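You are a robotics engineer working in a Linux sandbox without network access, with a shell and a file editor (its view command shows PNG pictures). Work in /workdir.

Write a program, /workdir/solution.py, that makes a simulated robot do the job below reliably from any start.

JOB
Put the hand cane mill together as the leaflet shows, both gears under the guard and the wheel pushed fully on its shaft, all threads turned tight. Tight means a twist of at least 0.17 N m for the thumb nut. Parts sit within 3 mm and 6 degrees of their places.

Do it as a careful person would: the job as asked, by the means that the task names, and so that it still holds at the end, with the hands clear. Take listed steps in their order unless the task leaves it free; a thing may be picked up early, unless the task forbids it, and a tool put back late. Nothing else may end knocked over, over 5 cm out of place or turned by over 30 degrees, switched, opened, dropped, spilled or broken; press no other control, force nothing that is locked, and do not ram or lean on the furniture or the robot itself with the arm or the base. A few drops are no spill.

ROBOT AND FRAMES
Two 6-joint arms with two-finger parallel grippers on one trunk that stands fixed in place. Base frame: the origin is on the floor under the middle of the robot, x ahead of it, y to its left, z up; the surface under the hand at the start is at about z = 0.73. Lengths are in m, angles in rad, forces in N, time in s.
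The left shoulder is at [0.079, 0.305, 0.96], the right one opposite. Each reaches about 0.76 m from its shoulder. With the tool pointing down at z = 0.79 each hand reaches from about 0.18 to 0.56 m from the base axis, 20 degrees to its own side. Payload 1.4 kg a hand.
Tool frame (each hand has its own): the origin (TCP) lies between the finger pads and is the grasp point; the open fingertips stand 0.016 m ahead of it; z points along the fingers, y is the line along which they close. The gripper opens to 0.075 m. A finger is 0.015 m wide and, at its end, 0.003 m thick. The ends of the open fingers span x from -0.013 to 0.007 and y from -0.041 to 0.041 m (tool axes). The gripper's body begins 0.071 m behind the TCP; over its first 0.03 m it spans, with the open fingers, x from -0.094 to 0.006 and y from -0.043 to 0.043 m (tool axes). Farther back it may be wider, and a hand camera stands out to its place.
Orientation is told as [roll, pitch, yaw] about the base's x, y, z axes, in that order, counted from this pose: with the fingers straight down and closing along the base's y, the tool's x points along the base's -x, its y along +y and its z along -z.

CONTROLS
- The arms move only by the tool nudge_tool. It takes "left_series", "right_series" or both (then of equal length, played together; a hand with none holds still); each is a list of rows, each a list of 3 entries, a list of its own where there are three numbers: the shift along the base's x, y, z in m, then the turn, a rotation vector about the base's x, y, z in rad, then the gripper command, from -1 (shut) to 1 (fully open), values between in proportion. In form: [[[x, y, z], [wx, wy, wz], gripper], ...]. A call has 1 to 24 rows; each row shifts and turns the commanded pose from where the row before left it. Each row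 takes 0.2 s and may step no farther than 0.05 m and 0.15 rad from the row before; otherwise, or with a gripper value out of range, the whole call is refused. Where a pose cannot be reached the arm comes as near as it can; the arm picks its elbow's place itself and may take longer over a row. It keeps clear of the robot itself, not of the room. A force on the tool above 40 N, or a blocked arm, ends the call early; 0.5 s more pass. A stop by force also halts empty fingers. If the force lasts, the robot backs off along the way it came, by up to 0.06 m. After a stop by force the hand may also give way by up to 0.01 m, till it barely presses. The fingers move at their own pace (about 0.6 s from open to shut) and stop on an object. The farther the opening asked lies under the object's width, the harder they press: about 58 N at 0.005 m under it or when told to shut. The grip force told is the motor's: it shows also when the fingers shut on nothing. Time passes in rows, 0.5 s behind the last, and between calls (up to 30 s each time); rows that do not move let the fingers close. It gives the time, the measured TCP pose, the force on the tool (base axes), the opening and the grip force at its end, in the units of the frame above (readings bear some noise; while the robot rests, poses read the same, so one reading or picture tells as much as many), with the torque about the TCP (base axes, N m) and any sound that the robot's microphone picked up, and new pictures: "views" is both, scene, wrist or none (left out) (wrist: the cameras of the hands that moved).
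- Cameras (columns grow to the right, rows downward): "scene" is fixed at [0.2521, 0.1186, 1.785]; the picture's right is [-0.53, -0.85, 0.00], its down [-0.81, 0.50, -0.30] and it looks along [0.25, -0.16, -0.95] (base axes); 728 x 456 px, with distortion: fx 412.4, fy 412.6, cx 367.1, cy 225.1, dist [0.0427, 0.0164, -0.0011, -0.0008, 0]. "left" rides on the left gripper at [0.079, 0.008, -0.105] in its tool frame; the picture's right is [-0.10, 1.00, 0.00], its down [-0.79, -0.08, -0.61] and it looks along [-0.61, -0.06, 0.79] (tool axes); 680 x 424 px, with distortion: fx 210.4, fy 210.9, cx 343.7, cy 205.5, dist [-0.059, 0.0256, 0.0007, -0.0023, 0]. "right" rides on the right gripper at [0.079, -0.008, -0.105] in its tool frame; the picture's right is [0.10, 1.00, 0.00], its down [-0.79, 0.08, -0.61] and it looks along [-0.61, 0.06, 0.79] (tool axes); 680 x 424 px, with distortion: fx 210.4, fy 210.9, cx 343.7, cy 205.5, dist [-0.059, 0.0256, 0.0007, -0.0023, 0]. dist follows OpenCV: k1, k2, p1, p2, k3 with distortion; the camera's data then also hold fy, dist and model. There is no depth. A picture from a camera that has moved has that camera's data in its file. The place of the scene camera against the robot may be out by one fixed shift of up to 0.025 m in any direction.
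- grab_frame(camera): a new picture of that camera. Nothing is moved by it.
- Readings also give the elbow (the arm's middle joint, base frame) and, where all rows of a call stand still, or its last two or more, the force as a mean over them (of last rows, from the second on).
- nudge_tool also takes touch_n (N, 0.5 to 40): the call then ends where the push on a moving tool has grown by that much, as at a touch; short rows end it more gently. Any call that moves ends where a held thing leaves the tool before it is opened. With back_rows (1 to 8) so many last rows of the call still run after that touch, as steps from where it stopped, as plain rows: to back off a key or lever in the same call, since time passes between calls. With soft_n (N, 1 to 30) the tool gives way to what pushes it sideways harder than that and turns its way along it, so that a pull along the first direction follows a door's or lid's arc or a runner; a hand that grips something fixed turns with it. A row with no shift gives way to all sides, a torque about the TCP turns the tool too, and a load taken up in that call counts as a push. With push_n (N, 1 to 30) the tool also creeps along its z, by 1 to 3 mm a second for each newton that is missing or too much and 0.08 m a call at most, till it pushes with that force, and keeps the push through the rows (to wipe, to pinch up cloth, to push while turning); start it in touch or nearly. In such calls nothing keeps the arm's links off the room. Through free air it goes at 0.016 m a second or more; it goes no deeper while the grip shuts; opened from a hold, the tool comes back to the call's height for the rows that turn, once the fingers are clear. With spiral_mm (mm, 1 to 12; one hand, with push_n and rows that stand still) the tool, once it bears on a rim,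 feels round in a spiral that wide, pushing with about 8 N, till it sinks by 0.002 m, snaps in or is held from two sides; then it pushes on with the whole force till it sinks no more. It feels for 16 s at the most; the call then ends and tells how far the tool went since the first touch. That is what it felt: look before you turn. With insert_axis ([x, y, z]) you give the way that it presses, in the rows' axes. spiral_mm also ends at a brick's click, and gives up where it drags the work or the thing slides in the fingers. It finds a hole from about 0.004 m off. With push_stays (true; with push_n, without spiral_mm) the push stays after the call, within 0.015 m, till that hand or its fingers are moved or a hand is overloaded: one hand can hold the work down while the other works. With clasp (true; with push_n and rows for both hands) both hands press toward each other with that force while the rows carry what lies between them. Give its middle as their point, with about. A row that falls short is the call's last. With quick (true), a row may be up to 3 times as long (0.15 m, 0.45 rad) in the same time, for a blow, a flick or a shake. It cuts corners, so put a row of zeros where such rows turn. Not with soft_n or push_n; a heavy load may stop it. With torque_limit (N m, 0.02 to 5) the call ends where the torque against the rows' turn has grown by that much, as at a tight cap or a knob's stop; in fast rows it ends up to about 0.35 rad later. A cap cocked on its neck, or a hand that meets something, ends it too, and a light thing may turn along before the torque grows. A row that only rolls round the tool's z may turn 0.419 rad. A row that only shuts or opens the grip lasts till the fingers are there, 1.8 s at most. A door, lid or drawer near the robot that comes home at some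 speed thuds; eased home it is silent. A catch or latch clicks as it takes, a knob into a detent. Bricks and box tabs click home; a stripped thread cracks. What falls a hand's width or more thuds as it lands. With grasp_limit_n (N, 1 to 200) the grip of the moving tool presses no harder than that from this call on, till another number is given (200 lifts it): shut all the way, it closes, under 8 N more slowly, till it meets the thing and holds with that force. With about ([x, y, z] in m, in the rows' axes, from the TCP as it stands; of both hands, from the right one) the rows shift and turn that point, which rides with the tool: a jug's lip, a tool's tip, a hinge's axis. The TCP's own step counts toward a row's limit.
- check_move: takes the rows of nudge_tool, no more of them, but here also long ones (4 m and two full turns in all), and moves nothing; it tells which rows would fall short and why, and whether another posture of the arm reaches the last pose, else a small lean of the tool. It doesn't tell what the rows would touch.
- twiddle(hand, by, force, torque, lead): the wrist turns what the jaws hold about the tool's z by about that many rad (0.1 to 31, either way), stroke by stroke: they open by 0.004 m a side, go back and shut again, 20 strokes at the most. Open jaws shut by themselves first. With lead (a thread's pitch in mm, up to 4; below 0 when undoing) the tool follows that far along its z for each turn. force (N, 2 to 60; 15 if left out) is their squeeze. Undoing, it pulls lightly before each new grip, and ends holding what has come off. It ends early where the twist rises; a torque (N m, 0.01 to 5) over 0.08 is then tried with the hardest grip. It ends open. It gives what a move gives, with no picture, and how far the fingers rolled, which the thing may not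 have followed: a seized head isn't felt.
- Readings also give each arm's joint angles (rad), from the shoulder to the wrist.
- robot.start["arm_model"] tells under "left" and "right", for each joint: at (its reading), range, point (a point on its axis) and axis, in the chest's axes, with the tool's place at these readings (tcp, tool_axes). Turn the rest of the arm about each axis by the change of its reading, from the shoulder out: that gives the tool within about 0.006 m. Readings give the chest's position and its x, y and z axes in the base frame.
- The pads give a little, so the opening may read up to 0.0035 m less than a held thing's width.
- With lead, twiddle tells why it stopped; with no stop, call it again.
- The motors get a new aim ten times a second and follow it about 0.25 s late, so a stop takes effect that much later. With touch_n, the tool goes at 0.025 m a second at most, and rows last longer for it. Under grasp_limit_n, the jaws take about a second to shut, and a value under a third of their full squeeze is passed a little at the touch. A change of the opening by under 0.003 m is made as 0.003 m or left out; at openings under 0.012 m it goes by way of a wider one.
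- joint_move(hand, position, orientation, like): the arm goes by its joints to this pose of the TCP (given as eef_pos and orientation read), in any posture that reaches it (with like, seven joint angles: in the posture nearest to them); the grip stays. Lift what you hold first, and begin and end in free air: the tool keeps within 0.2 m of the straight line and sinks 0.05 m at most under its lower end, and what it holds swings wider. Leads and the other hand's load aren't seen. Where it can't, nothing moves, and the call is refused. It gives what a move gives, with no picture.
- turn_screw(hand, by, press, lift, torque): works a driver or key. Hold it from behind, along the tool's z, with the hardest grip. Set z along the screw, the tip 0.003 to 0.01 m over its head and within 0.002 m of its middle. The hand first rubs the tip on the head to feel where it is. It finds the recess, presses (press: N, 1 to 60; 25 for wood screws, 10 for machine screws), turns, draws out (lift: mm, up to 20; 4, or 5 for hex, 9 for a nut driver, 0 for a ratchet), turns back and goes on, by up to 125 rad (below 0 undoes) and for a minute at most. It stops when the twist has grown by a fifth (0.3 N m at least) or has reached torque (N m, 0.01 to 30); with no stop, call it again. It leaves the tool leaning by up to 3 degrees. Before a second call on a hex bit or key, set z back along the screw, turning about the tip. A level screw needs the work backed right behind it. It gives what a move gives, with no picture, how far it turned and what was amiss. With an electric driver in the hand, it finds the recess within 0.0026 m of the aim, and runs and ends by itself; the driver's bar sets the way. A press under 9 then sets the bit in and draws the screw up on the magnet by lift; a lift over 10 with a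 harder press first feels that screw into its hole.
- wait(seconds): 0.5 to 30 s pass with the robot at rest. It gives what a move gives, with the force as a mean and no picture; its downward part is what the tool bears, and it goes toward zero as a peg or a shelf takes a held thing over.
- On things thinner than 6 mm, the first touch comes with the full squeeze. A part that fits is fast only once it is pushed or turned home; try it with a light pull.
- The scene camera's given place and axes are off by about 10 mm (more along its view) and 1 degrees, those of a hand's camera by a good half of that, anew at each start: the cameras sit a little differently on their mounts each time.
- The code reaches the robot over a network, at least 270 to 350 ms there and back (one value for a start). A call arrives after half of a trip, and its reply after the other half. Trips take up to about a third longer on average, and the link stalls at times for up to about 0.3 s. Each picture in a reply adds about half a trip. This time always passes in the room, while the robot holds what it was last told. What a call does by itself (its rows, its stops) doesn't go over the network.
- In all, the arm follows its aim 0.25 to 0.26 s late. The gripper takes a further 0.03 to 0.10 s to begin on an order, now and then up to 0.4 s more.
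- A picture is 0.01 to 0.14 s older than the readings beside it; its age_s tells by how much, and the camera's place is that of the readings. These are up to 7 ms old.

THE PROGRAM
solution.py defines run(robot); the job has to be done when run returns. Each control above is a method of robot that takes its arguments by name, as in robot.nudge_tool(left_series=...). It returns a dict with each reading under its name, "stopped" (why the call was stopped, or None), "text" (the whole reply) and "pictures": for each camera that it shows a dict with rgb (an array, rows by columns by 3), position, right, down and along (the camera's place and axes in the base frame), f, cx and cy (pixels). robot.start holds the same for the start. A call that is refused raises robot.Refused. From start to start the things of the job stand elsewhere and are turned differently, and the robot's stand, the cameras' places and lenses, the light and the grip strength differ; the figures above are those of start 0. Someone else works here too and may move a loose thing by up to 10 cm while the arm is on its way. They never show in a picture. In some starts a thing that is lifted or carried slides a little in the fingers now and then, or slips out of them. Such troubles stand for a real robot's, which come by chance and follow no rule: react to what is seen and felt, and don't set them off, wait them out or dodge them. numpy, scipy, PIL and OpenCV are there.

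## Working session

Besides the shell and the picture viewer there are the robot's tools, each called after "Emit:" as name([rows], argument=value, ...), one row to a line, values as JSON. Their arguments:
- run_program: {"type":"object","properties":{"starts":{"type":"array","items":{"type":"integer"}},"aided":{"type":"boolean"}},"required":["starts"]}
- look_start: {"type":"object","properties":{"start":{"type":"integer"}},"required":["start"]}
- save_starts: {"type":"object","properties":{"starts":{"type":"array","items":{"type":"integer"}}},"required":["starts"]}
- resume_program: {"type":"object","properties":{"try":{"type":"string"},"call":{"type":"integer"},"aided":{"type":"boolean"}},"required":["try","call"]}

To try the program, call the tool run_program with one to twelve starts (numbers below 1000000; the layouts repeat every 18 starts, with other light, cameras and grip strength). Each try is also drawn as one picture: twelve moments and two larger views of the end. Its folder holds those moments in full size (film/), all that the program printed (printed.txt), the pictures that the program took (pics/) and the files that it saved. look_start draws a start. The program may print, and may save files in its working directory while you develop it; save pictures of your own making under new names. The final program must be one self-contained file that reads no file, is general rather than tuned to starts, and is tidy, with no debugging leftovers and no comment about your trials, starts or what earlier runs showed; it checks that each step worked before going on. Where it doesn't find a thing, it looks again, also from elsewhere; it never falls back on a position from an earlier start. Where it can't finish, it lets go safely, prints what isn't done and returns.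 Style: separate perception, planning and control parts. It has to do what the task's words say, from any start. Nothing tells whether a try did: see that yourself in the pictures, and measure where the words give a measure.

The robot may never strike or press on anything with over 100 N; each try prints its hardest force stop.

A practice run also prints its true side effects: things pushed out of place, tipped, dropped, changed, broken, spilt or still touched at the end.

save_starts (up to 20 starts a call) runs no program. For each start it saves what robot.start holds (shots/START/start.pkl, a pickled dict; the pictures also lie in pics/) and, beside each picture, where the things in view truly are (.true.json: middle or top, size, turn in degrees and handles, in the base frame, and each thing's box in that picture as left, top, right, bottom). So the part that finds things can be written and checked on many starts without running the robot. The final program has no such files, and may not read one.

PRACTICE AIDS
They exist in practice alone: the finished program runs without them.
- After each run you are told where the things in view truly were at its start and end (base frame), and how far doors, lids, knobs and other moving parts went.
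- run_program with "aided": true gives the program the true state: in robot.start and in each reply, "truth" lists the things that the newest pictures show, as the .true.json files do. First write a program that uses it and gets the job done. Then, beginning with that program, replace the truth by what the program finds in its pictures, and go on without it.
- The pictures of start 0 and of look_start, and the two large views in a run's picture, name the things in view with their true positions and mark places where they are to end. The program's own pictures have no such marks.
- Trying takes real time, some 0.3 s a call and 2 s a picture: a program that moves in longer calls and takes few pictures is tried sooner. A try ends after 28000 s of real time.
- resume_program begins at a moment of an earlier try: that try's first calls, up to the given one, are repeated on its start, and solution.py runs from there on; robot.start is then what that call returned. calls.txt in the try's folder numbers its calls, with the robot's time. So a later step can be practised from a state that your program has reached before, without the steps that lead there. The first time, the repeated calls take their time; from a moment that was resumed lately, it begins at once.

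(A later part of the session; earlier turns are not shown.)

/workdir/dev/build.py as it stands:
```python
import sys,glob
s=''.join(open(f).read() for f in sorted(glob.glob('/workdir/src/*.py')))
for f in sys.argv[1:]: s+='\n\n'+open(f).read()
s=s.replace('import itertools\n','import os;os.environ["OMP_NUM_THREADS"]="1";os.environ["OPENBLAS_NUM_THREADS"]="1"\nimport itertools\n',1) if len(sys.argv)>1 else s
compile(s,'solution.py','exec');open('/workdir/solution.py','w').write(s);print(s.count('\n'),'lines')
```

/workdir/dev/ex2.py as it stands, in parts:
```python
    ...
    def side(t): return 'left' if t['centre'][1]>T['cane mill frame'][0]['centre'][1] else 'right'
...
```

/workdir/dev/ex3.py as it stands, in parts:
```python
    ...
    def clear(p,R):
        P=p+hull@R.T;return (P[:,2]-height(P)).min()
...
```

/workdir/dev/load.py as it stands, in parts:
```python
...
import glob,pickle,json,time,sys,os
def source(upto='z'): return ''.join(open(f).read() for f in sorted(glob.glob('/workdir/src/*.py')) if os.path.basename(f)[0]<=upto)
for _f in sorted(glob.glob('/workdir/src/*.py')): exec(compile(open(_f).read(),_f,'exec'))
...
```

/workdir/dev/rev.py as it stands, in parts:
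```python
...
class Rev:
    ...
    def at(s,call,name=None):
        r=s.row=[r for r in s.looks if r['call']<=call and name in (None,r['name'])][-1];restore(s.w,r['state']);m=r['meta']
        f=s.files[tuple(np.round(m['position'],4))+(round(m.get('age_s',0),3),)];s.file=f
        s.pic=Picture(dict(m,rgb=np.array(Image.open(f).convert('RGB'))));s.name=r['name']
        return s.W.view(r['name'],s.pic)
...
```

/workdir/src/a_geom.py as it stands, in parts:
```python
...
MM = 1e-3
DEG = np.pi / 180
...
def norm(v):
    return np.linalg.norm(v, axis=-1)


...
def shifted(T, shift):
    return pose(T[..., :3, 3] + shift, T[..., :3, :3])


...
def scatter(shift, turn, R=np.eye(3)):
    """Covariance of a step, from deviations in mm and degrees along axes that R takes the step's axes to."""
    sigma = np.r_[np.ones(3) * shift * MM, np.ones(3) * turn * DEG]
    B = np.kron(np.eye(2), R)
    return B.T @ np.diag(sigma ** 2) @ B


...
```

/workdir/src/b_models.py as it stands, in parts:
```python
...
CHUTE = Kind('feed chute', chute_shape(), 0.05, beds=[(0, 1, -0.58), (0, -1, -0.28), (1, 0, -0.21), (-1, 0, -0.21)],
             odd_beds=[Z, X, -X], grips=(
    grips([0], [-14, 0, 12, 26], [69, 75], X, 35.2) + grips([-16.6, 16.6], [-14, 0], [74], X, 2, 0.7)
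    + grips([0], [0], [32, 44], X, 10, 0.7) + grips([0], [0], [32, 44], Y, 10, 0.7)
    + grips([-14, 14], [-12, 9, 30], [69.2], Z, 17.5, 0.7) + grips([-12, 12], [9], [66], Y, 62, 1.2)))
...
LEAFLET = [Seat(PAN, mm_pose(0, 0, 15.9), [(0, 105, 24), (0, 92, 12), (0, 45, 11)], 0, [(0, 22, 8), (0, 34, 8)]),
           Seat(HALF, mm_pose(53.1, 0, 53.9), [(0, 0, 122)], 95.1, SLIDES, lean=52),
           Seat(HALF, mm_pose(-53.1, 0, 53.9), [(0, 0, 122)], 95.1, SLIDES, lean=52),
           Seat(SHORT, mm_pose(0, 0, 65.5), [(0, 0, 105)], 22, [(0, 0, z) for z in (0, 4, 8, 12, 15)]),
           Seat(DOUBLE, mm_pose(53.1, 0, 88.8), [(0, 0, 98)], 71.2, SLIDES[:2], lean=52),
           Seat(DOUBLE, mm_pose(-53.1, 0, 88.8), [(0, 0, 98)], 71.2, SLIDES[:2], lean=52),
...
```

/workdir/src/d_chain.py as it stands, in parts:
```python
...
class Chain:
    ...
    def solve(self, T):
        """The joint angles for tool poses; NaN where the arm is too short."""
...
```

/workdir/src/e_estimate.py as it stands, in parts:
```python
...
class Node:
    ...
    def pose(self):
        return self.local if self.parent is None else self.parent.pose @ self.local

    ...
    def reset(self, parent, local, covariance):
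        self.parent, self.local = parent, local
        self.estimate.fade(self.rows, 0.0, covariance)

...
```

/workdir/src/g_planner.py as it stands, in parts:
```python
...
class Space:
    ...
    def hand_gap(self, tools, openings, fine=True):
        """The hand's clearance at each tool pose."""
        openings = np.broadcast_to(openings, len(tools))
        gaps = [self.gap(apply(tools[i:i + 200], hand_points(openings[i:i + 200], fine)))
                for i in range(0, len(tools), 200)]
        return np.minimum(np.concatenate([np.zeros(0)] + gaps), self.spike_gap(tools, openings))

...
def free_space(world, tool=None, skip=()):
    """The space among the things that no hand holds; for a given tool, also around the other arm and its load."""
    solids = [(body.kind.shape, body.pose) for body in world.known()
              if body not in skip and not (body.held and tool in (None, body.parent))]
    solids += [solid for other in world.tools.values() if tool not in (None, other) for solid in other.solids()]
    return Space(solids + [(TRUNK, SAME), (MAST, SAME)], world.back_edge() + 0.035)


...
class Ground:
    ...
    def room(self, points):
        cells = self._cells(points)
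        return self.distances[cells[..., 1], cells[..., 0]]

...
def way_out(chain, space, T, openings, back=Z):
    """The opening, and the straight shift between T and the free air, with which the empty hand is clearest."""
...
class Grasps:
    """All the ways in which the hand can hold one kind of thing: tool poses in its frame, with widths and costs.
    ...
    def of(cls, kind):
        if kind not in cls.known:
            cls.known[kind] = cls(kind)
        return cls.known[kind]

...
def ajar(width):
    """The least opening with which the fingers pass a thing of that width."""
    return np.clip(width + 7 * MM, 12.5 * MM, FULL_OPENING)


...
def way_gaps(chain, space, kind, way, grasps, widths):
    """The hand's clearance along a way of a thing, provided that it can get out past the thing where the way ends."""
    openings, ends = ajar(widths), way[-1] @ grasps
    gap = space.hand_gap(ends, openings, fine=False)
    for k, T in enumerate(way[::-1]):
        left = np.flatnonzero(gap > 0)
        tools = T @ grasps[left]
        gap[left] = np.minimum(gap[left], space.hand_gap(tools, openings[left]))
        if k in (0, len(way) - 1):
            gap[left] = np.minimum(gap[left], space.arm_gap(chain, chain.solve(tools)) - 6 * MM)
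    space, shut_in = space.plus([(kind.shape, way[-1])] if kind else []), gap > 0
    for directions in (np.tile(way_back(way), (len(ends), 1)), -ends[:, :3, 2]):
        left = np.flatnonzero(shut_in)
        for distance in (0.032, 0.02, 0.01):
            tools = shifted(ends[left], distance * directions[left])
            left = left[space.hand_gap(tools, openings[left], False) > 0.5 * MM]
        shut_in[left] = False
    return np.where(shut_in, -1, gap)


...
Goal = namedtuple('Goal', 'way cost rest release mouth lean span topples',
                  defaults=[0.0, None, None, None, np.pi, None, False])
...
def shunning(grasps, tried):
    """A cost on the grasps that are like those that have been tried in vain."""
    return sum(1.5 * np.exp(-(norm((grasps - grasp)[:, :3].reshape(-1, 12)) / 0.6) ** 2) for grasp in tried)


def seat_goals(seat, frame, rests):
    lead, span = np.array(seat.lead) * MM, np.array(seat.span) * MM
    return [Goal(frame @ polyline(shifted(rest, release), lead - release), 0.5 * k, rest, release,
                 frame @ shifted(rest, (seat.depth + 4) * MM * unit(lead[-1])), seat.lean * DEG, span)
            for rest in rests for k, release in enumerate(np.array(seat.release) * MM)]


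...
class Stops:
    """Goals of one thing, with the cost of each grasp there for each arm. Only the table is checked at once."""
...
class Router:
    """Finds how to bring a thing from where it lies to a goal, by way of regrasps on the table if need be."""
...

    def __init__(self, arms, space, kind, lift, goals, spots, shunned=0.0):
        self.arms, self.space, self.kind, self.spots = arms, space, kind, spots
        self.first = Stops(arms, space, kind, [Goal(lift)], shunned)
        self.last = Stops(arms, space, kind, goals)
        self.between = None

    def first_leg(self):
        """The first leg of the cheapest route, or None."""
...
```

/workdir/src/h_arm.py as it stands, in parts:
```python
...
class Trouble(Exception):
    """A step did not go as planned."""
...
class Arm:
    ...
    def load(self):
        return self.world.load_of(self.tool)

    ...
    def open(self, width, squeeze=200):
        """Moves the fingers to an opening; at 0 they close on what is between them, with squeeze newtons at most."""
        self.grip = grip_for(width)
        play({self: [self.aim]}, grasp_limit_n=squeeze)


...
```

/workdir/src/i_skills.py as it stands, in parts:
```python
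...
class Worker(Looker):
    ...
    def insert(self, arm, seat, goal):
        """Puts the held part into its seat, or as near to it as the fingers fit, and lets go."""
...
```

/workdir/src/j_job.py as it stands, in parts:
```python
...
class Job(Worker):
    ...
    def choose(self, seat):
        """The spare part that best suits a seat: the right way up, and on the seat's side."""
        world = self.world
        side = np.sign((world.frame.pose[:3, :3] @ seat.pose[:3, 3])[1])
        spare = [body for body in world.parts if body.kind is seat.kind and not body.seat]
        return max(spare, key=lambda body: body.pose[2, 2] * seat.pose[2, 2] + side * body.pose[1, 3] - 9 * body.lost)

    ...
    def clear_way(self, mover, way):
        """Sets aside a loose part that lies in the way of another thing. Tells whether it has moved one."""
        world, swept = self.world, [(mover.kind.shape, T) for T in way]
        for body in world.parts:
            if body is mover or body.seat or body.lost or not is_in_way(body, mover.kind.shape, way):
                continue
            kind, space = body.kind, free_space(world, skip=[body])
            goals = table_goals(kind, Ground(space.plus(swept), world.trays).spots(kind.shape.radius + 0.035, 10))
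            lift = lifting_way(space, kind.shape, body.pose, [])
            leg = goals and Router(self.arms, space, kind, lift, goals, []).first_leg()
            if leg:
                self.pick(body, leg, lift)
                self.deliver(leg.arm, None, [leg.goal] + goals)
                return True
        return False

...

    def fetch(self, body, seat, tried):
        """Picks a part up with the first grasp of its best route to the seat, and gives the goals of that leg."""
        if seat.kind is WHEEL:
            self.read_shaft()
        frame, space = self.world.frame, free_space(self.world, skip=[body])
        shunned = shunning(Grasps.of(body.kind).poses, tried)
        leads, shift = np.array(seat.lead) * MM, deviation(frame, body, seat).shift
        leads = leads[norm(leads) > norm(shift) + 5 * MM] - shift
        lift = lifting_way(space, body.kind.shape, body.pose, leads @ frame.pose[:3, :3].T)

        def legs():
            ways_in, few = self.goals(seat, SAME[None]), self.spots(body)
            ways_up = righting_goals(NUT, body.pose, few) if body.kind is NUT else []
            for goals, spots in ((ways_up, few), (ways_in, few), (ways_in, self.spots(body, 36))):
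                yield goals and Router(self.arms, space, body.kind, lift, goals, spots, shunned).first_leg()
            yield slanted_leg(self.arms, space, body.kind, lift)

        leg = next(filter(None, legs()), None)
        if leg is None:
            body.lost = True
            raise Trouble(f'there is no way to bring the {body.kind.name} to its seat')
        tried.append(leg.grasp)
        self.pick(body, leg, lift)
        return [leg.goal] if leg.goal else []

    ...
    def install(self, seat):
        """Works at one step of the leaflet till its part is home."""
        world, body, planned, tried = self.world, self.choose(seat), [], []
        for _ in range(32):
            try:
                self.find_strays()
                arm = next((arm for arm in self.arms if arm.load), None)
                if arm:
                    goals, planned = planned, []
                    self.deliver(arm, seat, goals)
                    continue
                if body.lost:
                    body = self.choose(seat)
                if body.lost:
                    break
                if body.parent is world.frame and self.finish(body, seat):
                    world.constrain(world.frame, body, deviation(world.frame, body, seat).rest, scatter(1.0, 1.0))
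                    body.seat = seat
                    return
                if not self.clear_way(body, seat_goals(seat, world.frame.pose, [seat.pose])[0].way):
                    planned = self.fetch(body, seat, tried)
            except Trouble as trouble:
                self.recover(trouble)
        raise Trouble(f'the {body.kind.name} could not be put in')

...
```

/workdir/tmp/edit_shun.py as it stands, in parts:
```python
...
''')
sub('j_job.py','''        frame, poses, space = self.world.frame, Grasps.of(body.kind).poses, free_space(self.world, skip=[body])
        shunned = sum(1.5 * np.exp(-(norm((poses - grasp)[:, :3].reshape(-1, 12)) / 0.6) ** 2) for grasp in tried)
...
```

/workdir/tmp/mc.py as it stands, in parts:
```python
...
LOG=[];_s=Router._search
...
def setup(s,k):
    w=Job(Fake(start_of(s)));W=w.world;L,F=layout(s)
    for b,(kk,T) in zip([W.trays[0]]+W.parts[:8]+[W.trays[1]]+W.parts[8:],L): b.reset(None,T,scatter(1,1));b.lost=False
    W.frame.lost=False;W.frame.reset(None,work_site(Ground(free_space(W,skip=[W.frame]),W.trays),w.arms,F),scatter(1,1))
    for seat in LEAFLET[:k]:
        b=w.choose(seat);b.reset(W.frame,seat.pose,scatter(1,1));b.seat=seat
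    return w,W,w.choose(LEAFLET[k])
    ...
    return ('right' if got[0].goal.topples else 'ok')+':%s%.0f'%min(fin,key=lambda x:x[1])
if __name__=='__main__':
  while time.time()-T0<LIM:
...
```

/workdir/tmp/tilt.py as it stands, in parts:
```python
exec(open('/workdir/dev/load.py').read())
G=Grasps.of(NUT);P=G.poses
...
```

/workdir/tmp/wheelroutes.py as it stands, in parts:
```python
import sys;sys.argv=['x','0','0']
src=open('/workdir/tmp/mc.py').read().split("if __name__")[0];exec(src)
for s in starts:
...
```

```bash
cd /workdir; cat > tmp/wayout.py <<'EOF'
exec(open('/workdir/dev/rev.py').read())
np.set_printoptions(precision=1,suppress=True,linewidth=200)
R=Rev('036_start64');R.at(1207);W=R.W;b=W.bodies[10];arm=R.w.arms[0];G=Grasps.of(CHUTE)
k=np.argmin(norm(G.poses[:,:3,3]-np.array([-16.6,-12.8,79.9])*MM)+norm(G.poses[:,:3,2]-[0,-.21,-.98]))
for k in np.flatnonzero(norm(G.poses[:,:3,3]-G.poses[k,:3,3])+norm(G.poses[:,:3,2]-G.poses[k,:3,2])<1e-6):
  T=b.pose@G.poses[k];sp=free_space(W,arm.tool);print('grasp',k,T[:3,3]*1e3,T[:3,2]*10)
  steps=np.arange(0,.05,.008)
  for nme,d in (('Z',Z),('back',-T[:3,2])):
    tools=shifted(T,steps[:,None]*d);print(nme,'room',arm.chain.room(arm.chain.solve(tools)).min(1)/DEG,arm.chain.room(arm.chain.solve(tools)).argmin(1))
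    print('   fine',sp.hand_gap(shifted(T,np.arange(0,34,2)[:,None]*MM*d),ajar(G.widths[k]))*1e3,'\n   coarse',sp.hand_gap(shifted(T,np.arange(0,34,2)[:,None]*MM*d),ajar(G.widths[k]),False)*1e3)
  print(way_out(arm.chain,sp,T,[.0265,.0195,.0125]))
EOF
python tmp/wayout.py; grep -n "def room" -A8 src/d_chain.py; grep -n "def strain" -A10 src/d_chain.py; grep -n "def posture_costs" -A14 src/g_planner.py; grep -n "def clearance_cost" -A4 src/g_planner.py; grep -n "way_gaps(" src/*.py
```

```text
grasp 935 [361.8 320.3 768.1] [ 6.6 -7.2 -2.3]
Z room [14.7 14.7 14.7 14.7 14.7 14.7 14.7] [4 4 4 4 4 4 4]
   fine [ 1.   1.5  1.2 -0.5 -0.4 -0.3  1.   2.9  4.8  6.8  8.7 10.7 11.2 11.2 11.2 11.2 11.2] 
   coarse [ 1.   1.5  1.2 -0.5  0.5  2.5  4.4  6.4  8.3 10.2 11.7 11.2 11.2 11.2 11.2 11.2 11.2]
back room [14.7 14.3 14.  13.9 14.  14.3 14.8] [4 4 4 4 4 4 4]
   fine [ 1.   3.   4.7  5.3  5.3  5.3  5.3  5.   4.   2.7  1.3  0.  -1.3 -2.6 -3.9 -5.  -6.2] 
   coarse [ 1.   3.   4.7  5.3  5.3  5.3  5.3  5.3  4.2  2.9  1.6  0.3 -1.  -2.3 -3.6 -4.9 -6.2]
(0.0125, array([0., 0., 0.]))
grasp 969 [361.8 320.3 768.1] [ 6.6 -7.2 -2.3]
Z room [-34.5 -34.5 -34.5 -34.5 -34.5 -34.5 -34.5] [5 5 5 5 5 5 5]
   fine [ 1.3  1.3  1.3 -0.5 -0.4 -0.3  0.3  1.3  1.3  1.3  1.3  1.3  1.3  1.3  1.3  1.3  1.3] 
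   coarse [ 1.3  1.3  1.3 -0.5  0.5  1.3  1.3  1.3  1.3  1.3  1.3  1.3  1.3  1.3  1.3  1.3  1.3]
back room [-34.5 -43.4 -53.2 -60.5 -50.3 -40.8 -32.4] [5 5 5 5 5 5 5]
   fine [  1.3  -0.1  -1.4  -2.7  -4.   -5.3  -6.6  -8.   -9.3 -10.6 -11.9 -13.2 -14.4 -15.7 -17.1 -18.5 -19.8] 
   coarse [  1.3  -0.1  -1.4  -2.7  -4.   -5.3  -6.6  -8.   -9.3 -10.6 -11.9 -13.2 -14.4 -15.7 -17.1 -18.5 -19.8]
(0.0125, array([0., 0., 0.]))
68:    def room(self, q):
69-        """How far each joint is from its nearer limit."""
70-        return np.nan_to_num(np.minimum(q - self.low, self.high - q), nan=-1)
71-
72-    def reach(self, q):
73-        """How far out from the base's axis the wrist is."""
74-        pitches = np.cumsum(q[..., 1:4], axis=-1) - (0, self.kink, 0)
75-        return self.shoulder + np.sin(pitches) @ (self.upper, self.fore, self.drop)
76-
77:    def strain(self, q):
78-        """A cost that grows toward the joints' limits, the stretched elbow and the singular postures."""
79-        room = self.room(q) - np.array([0, 0, 10, 0, 8, 0]) * DEG
80-        usable = (room.min(-1) > 4 * DEG) & (self.reach(q) > self.LEAST_REACH)
81-        return np.where(usable, (ramp(room, 26 * DEG, 4 * DEG) ** 2).sum(-1), np.inf)
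82-
83-    def jacobian(self, q):
84-        """The tool's step, in its own axes, for a turn of each joint."""
85-        T = self.tool(q + np.vstack([np.zeros(6), 1e-5 * np.eye(6)]))
86-        return np.array([step_between(T[0], t) for t in T[1:]]).T / 1e-5
87-
295:def posture_costs(chain, way, grasps):
296-    """Strain of the arm on a way of a thing with each grasp; inf where it cannot follow."""
297-    cost = np.full(len(grasps), np.inf)
298-    downward = -grasps[:, :3, 2] @ way[-1, 2, :3]
299-    left = np.flatnonzero(downward > -0.15)
300-    q = chain.solve(way[-1] @ grasps[left])
301-    strain = chain.strain(q)
302-    left, q, strain = (v[np.isfinite(strain)] for v in (left, q, strain))
303-    far = chain.solve(way[0] @ grasps[left])
304-    cost[left] = np.where(abs(far - q).max(-1) < 1.2, np.maximum(strain, chain.strain(far)), np.inf)
305-    return cost + 0.3 * ramp(downward, 0.9, 0.0)
306-
307-
308-def way_gaps(chain, space, kind, way, grasps, widths):
309-    """The hand's clearance along a way of a thing, provided that it can get out past the thing where the way ends."""
291:def clearance_cost(gap):
292-    return np.where(gap > 0.8 * MM, 3 * ramp(gap, 7 * MM, 0) ** 2 + 0.3 * ramp(gap, 15 * MM, 0), np.inf)
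293-
294-
295-def posture_costs(chain, way, grasps):
src/g_planner.py:308:def way_gaps(chain, space, kind, way, grasps, widths):
src/g_planner.py:429:        gaps = way_gaps(self.arms[a].chain, self.spaces[a], self.kind, self.goals[j].way,
src/g_planner.py:517:                          way_gaps(arm.chain, room, kind, lift, poses[left], widths) - MM)
src/g_planner.py:655:            gap = way_gaps(arm.chain, space, kind, goal.way, grasp[None], np.array([width]))[0]
```

```bash
cd /workdir; cat > tmp/edit_loop.py <<'EOF'
import sys;sys.path.insert(0,'/workdir/dev');from ed import *
sub('g_planner.py','''        for distance in (0.032, 0.02, 0.01):
''','''        for distance in (0.032, 0.02, 0.01, ajar(0) / 2):
''')
sub('g_planner.py','''def seat_goals(seat, frame, rests):
''','''class Misgivings:
    """Costs on the grasps that have been tried for a part: on taking it where it lies, and on putting it in."""

    def __init__(self, kind):
        self.grasps = Grasps.of(kind).poses
        self.taking, self.seating = np.zeros((2, len(self.grasps)))

    def add(self, grasp):
        self.taking += shunning(self.grasps, [grasp])

    def moved(self):
        """Once the part has left its place, no cost on taking it may outweigh a regrasp, or it is moved on forever."""
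        excess = np.maximum(self.taking - (Router.LEG_COST - 1), 0)
        self.taking -= excess
        self.seating += excess


def seat_goals(seat, frame, rests):
''')
sub('g_planner.py','''    def __init__(self, arms, space, kind, lift, goals, spots, shunned=0.0):
        self.arms, self.space, self.kind, self.spots = arms, space, kind, spots
        self.first = Stops(arms, space, kind, [Goal(lift)], shunned)
        self.last = Stops(arms, space, kind, goals)
''','''    def __init__(self, arms, space, kind, lift, goals, spots, misgivings):
        self.arms, self.space, self.kind, self.spots = arms, space, kind, spots
        self.first = Stops(arms, space, kind, [Goal(lift)], misgivings.taking)
        self.last = Stops(arms, space, kind, goals, misgivings.seating)
''')
sub('j_job.py',"Router(self.arms, space, kind, lift, goals, []).first_leg()","Router(self.arms, space, kind, lift, goals, [], Misgivings(kind)).first_leg()")
sub('j_job.py',"    def fetch(self, body, seat, tried):","    def fetch(self, body, seat, misgivings):")
sub('j_job.py',"        shunned = shunning(Grasps.of(body.kind).poses, tried)\n","")
sub('j_job.py',"goals, spots, shunned).first_leg()","goals, spots, misgivings).first_leg()")
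sub('j_job.py',"""        tried.append(leg.grasp)
        self.pick(body, leg, lift)
""","""        misgivings.add(leg.grasp)
        self.pick(body, leg, lift)
        misgivings.moved()
""")
sub('j_job.py',"world, body, planned, tried = self.world, self.choose(seat), [], []","world, body, planned, misgivings = self.world, self.choose(seat), [], Misgivings(seat.kind)")
sub('j_job.py',"planned = self.fetch(body, seat, tried)","planned = self.fetch(body, seat, misgivings)")
EOF
python tmp/edit_loop.py; awk 'length>120{print FILENAME": "FNR": "length}' src/*.py; grep -n "Router(" src/*.py | cut -c1-150
cat > tmp/loopsim.py <<'EOF'
"""Plays routes offline: the first FAILS direct picks fail. argv: srcdir layouts steps fails"""
import sys;SRC,LAY,STEPS,FAILS=sys.argv[1],eval(sys.argv[2]),eval(sys.argv[3]),int(sys.argv[4]);sys.argv=['x','0','0']
_o=open
def open(f,*a,**k):
    import io
    if f=='/workdir/dev/load.py': return io.StringIO(_o(f).read().replace('/workdir/src/',SRC+'/'))
    return _o(f,*a,**k)
exec(open('/workdir/tmp/mc.py').read().split("if __name__")[0])
for s in LAY:
  for k in STEPS:
    w,W,b=setup(s,k);seat=LEAFLET[k];w.read_shaft=lambda:0;fails=[FAILS];out=[];t=time.process_time()
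    m=Misgivings(seat.kind) if 'Misgivings' in globals() else []
    def pick(b,leg,lift):
        direct=leg.goal is not None and leg.goal.rest is not None
        fin=[l[1] for l in LOG if l[1]<99];LOG.clear()
        out.append('%s%.0f%s(%.1f)'%(leg.arm.side[0],leg.width*1e3,'S' if direct else '~' if leg.slanted else '',min(fin,default=0)))
        if direct and fails[0]: fails[0]-=1;out[-1]+='!';raise Trouble('x')
    w.pick=pick
    for it in range(FAILS+7):
        try: g=w.fetch(b,seat,m)
        except Trouble as e:
            if str(e)=='x': continue
            out.append('NONE');break
        if not g or g[0].rest is not None or g[0].topples: break
        b.reset(None,g[0].way[-1],scatter(1,1))
    else: out.append('STUCK')
    print(s,k,seat.kind.name[:5],' '.join(out),'t%.0f'%(time.process_time()-t),flush=True)
EOF
(timeout 280 python tmp/loopsim.py /workdir/old/src_042 "[4,10]" "[12]" 4 > tmp/l_old.txt 2>&1 &
timeout 280 python tmp/loopsim.py /workdir/src "[4,10,12,6]" "[12]" 4 > tmp/l_new.txt 2>&1; wait); echo OLD; cat tmp/l_old.txt; echo NEW; cat tmp/l_new.txt
```

```text
src/j_job.py:95:            leg = goals and Router(self.arms, space, kind, lift, goals, [], Misgivings(kind)).first_leg()
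src/j_job.py:142:                yield goals and Router(self.arms, space, body.kind, lift, goals, spots, misgivings).first_leg()
OLD
4 12 feed  l62(13.2) l18(7.4) r2S(2.4)! r2S(3.9)! r2S(5.4)! r35(4.3) l2S(1.0)! l2S(2.5) t20
10 12 feed  l62(12.2) r18(6.7) l2S(1.2)! l2S(2.6)! l2S(2.7)! l2S(4.1)! l2S(4.2) t10
NEW
4 12 feed  l62(13.2) l18(7.4) r2S(2.4)! r2S(3.9)! r2S(5.4)! r35(4.3) l2S(1.0)! l2S(2.5) t19
10 12 feed  l62(12.2) r18(6.7) l2S(1.2)! l2S(2.6)! l2S(2.7)! l2S(4.1)! l2S(4.2) t12
12 12 feed  l18(8.6) r2S(2.4)! r2S(3.9)! r2S(5.4)! r35(4.2) l2S(1.4)! l2S(2.9) t5
6 12 feed  r16~(0.0) t0
```

```bash
cd /workdir; (timeout 280 python tmp/loopsim.py /workdir/old/src_042 "[4,10,12]" "[12]" 12 > tmp/l_old.txt 2>&1 &
timeout 280 python tmp/loopsim.py /workdir/src "[4,10,12]" "[12]" 12 > tmp/l_new.txt 2>&1; wait); echo OLD; cat tmp/l_old.txt; echo NEW; cat tmp/l_new.txt
```

```text
OLD
4 12 feed  l62(13.2) l18(7.4) r2S(2.4)! r2S(3.9)! r2S(5.4)! r35(4.3) l2S(1.0)! l2S(2.5)! l2S(3.7)! l2S(4.8)! r35(4.3) r35(4.5) r35(4.9) l35(5.3) l18(5.4) l18(5.7) l35(5.9) l35(6.0) l18(5.5) STUCK t33
10 12 feed  l62(12.2) r18(6.7) l2S(1.2)! l2S(2.6)! l2S(2.7)! l2S(4.1)! l2S(4.2)! l2S(5.2)! l2S(5.7)! l35(4.1) l2S(5.7)! l35(4.8) l35(4.9) l35(6.3) l18(5.4) l35(6.2) l18(5.4) l18(5.9) l35(6.1) STUCK t24
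12 12 feed  l18(8.6) r2S(2.4)! r2S(3.9)! r2S(5.4)! r35(4.2) l2S(1.4)! l2S(2.9)! l2S(4.0)! l2S(5.3)! r35(4.1) r35(4.1) r35(4.7) r35(4.7) r35(5.1) r35(5.2) r18(5.4) r18(5.9) r35(6.2) r35(6.2) STUCK t18
NEW
4 12 feed  l62(13.2) l18(7.4) r2S(2.4)! r2S(3.9)! r2S(5.4)! r35(4.3) l2S(1.0)! l2S(2.5)! l2S(3.7)! l2S(4.8)! r35(4.3) l2S(6.1)! l2S(6.8)! r35(7.6) l2S(8.1)! l2S(8.9)! r35(9.2) r2S(6.9)! r2S(8.4) t47
10 12 feed  l62(12.2) r18(6.7) l2S(1.2)! l2S(2.6)! l2S(2.7)! l2S(4.1)! l2S(4.2)! l2S(5.2)! l2S(5.7)! l35(4.1) l2S(5.7)! l2S(7.1)! l2S(7.2)! l35(7.6) l2S(8.1)! l2S(9.2)! l2S(9.3) t24
12 12 feed  l18(8.6) r2S(2.4)! r2S(3.9)! r2S(5.4)! r35(4.2) l2S(1.4)! l2S(2.9)! l2S(4.0)! l2S(5.3)! r35(4.1) l2S(6.4)! r35(7.5) l2S(7.7)! l2S(8.5)! r35(8.6) r2S(7.0)! r2S(8.5)! l35(9.0) r2S(10.0) t24
```

```bash
cd /workdir; (timeout 560 python tmp/loopsim.py /workdir/old/src_042 "[4,0,14,3,7,10,6,17,12,2,16,8]" "range(15)" 0 > tmp/r_old.txt 2>&1 &
timeout 560 python tmp/loopsim.py /workdir/src "[4,0,14,3,7,10,6,17,12,2,16,8]" "range(15)" 0 > tmp/r_new.txt 2>&1; wait); wc -l tmp/r_old.txt tmp/r_new.txt; diff <(sed 's/ t[0-9]*$//' tmp/r_old.txt) <(sed 's/ t[0-9]*$//' tmp/r_new.txt) | grep '^[<>]' | head -50; grep -c -E "NONE|STUCK" tmp/r_old.txt tmp/r_new.txt
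```

```text
 180 tmp/r_old.txt
 180 tmp/r_new.txt
 360 total
< 3 12 feed  l18(9.8) l2S(3.9)
> 3 12 feed  l18(12.7) l18(8.1) r2S(2.5)
< 8 12 feed  l18(8.6) l2S(3.9)
> 8 12 feed  l18(12.4) r18(7.7) r2S(2.7)
tmp/r_old.txt:1
tmp/r_new.txt:1
```

```bash
cd /workdir; grep -E "NONE|STUCK|~" tmp/r_new.txt; grep -E "^(4|10|14|16) 0 " tmp/r_new.txt; timeout 500 python tmp/loopsim.py /workdir/src "[4,4,4,16,16,14,14]" "[0]" 0; grep -h -A3 "fetch juice_pan" runs/029_start22/log.txt runs/031_start58/log.txt runs/029_start34/log.txt runs/033_start52/log.txt | grep -v MOVED | cut -c1-150 | head -40
```

```text
0 12 feed  NONE t0
6 12 feed  r16~(0.0) t0
17 12 feed  l29~(0.0) t4
4 0 juice l2(7.7) l2S(1.2) t1
14 0 juice l2(7.8) l2S(1.2) t1
10 0 juice l2(7.4) l2S(1.2) t1
16 0 juice l2(8.0) l2S(1.2) t1
4 0 juice l2(7.7) l2S(1.2) t1
4 0 juice l2(7.7) l2S(1.2) t1
4 0 juice l2(7.7) l2S(1.2) t1
16 0 juice l2(8.0) l2S(1.2) t1
16 0 juice l2(8.0) l2S(1.2) t1
14 0 juice l2(7.8) l2S(1.2) t1
14 0 juice l2(7.8) l2S(1.2) t1
57   fetch juice_pan8 juice pan 
57    route LL 8.1
57    pick juice_pan8 left w2 g[ 41.3 -20.   19.5] z[  0  67 -74] to [340. 410. 730.] 
58      > r 22 p [ 277.2 -428.6  967.5] lag [0.3 0.6 0.9] [ 0.  -0.1 -0.1] F [ 0.1 -0.3 -1.7] w 37.0 tz 0.00
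--
85   fetch juice_pan8 juice pan 
85    route L 1.4
85    pick juice_pan8 left w2 g[ 1.2 48.6 20.9] z[-21   0 -98] seat 
85     close_on juice_pan8 left w2 g[ 1.2 48.6 20.9] z[-21   0 -98] seat
--
61   fetch juice_pan8 juice pan 
61    route LL 7.6
61    pick juice_pan8 left w2 g[ 41.3 -20.   19.5] z[  0  67 -74] to [340. 410. 730.] 
62      > r 23 p [ 280.8 -428.2  968.1] lag [-1.5 -0.5  0.7] [0.3 0.2 0. ] F [-1.5  0.6  0. ] w 36.7 tz -0.02
--
91   fetch juice_pan8 juice pan 
91    route L 1.3
91    pick juice_pan8 left w2 g[ 1.2 48.6 20.9] z[-21   0 -98] seat 
91     close_on juice_pan8 left w2 g[ 1.2 48.6 20.9] z[-21   0 -98] seat
--
56   fetch juice_pan8 juice pan 
56    route LL 7.4
56    pick juice_pan8 left w2 g[ 41.3 -35.5  19.9] z[  0  59 -81] to [340. 420. 730.] 
58      > r 26 p [ 268.4 -432.2  970.3] lag [-0.3 -1.   0.6] [-0.4  0.1 -0.3] F [-1.6  0.9 -0.4] w 31.6 tz 0.01
--
89   fetch juice_pan8 juice pan 
89    route L 1.4
89    pick juice_pan8 left w2 g[ 1.2 48.6 20.9] z[-21   0 -98] seat 
89     close_on juice_pan8 left w2 g[ 1.2 48.6 20.9] z[-21   0 -98] seat
--
100   fetch juice_pan8 juice pan 
100    route  inf
100    route LL 7.3
100    pick juice_pan8 left w2 g[ 41.3 -35.5  19.9] z[  0  59 -81] to [340. 410. 730.] 
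--
129   fetch juice_pan8 juice pan 
129    route L 1.2
129    pick juice_pan8 left w2 g[ 1.2 48.6 20.9] z[-21   0 -98] seat 
129     close_on juice_pan8 left w2 g[ 1.2 48.6 20.9] z[-21   0 -98] seat
```

```bash
cd /workdir; python dev/build.py; python dev/lint.py | tail -3; cp solution.py old/solution_043.py; cp -r src old/src_043; diff old/solution_042.py solution.py | grep -c '^[<>]'
```

```text
3126 lines
unused: []
unknown attrs: {'DEVIATIONS', 'CORNER', 'LEG_COST', 'JOINTS', 'MOST_TRIM', 'STIFFNESS', 'CELL', 'LEAST_REACH'}
long lines: 0 of 3126
39
```

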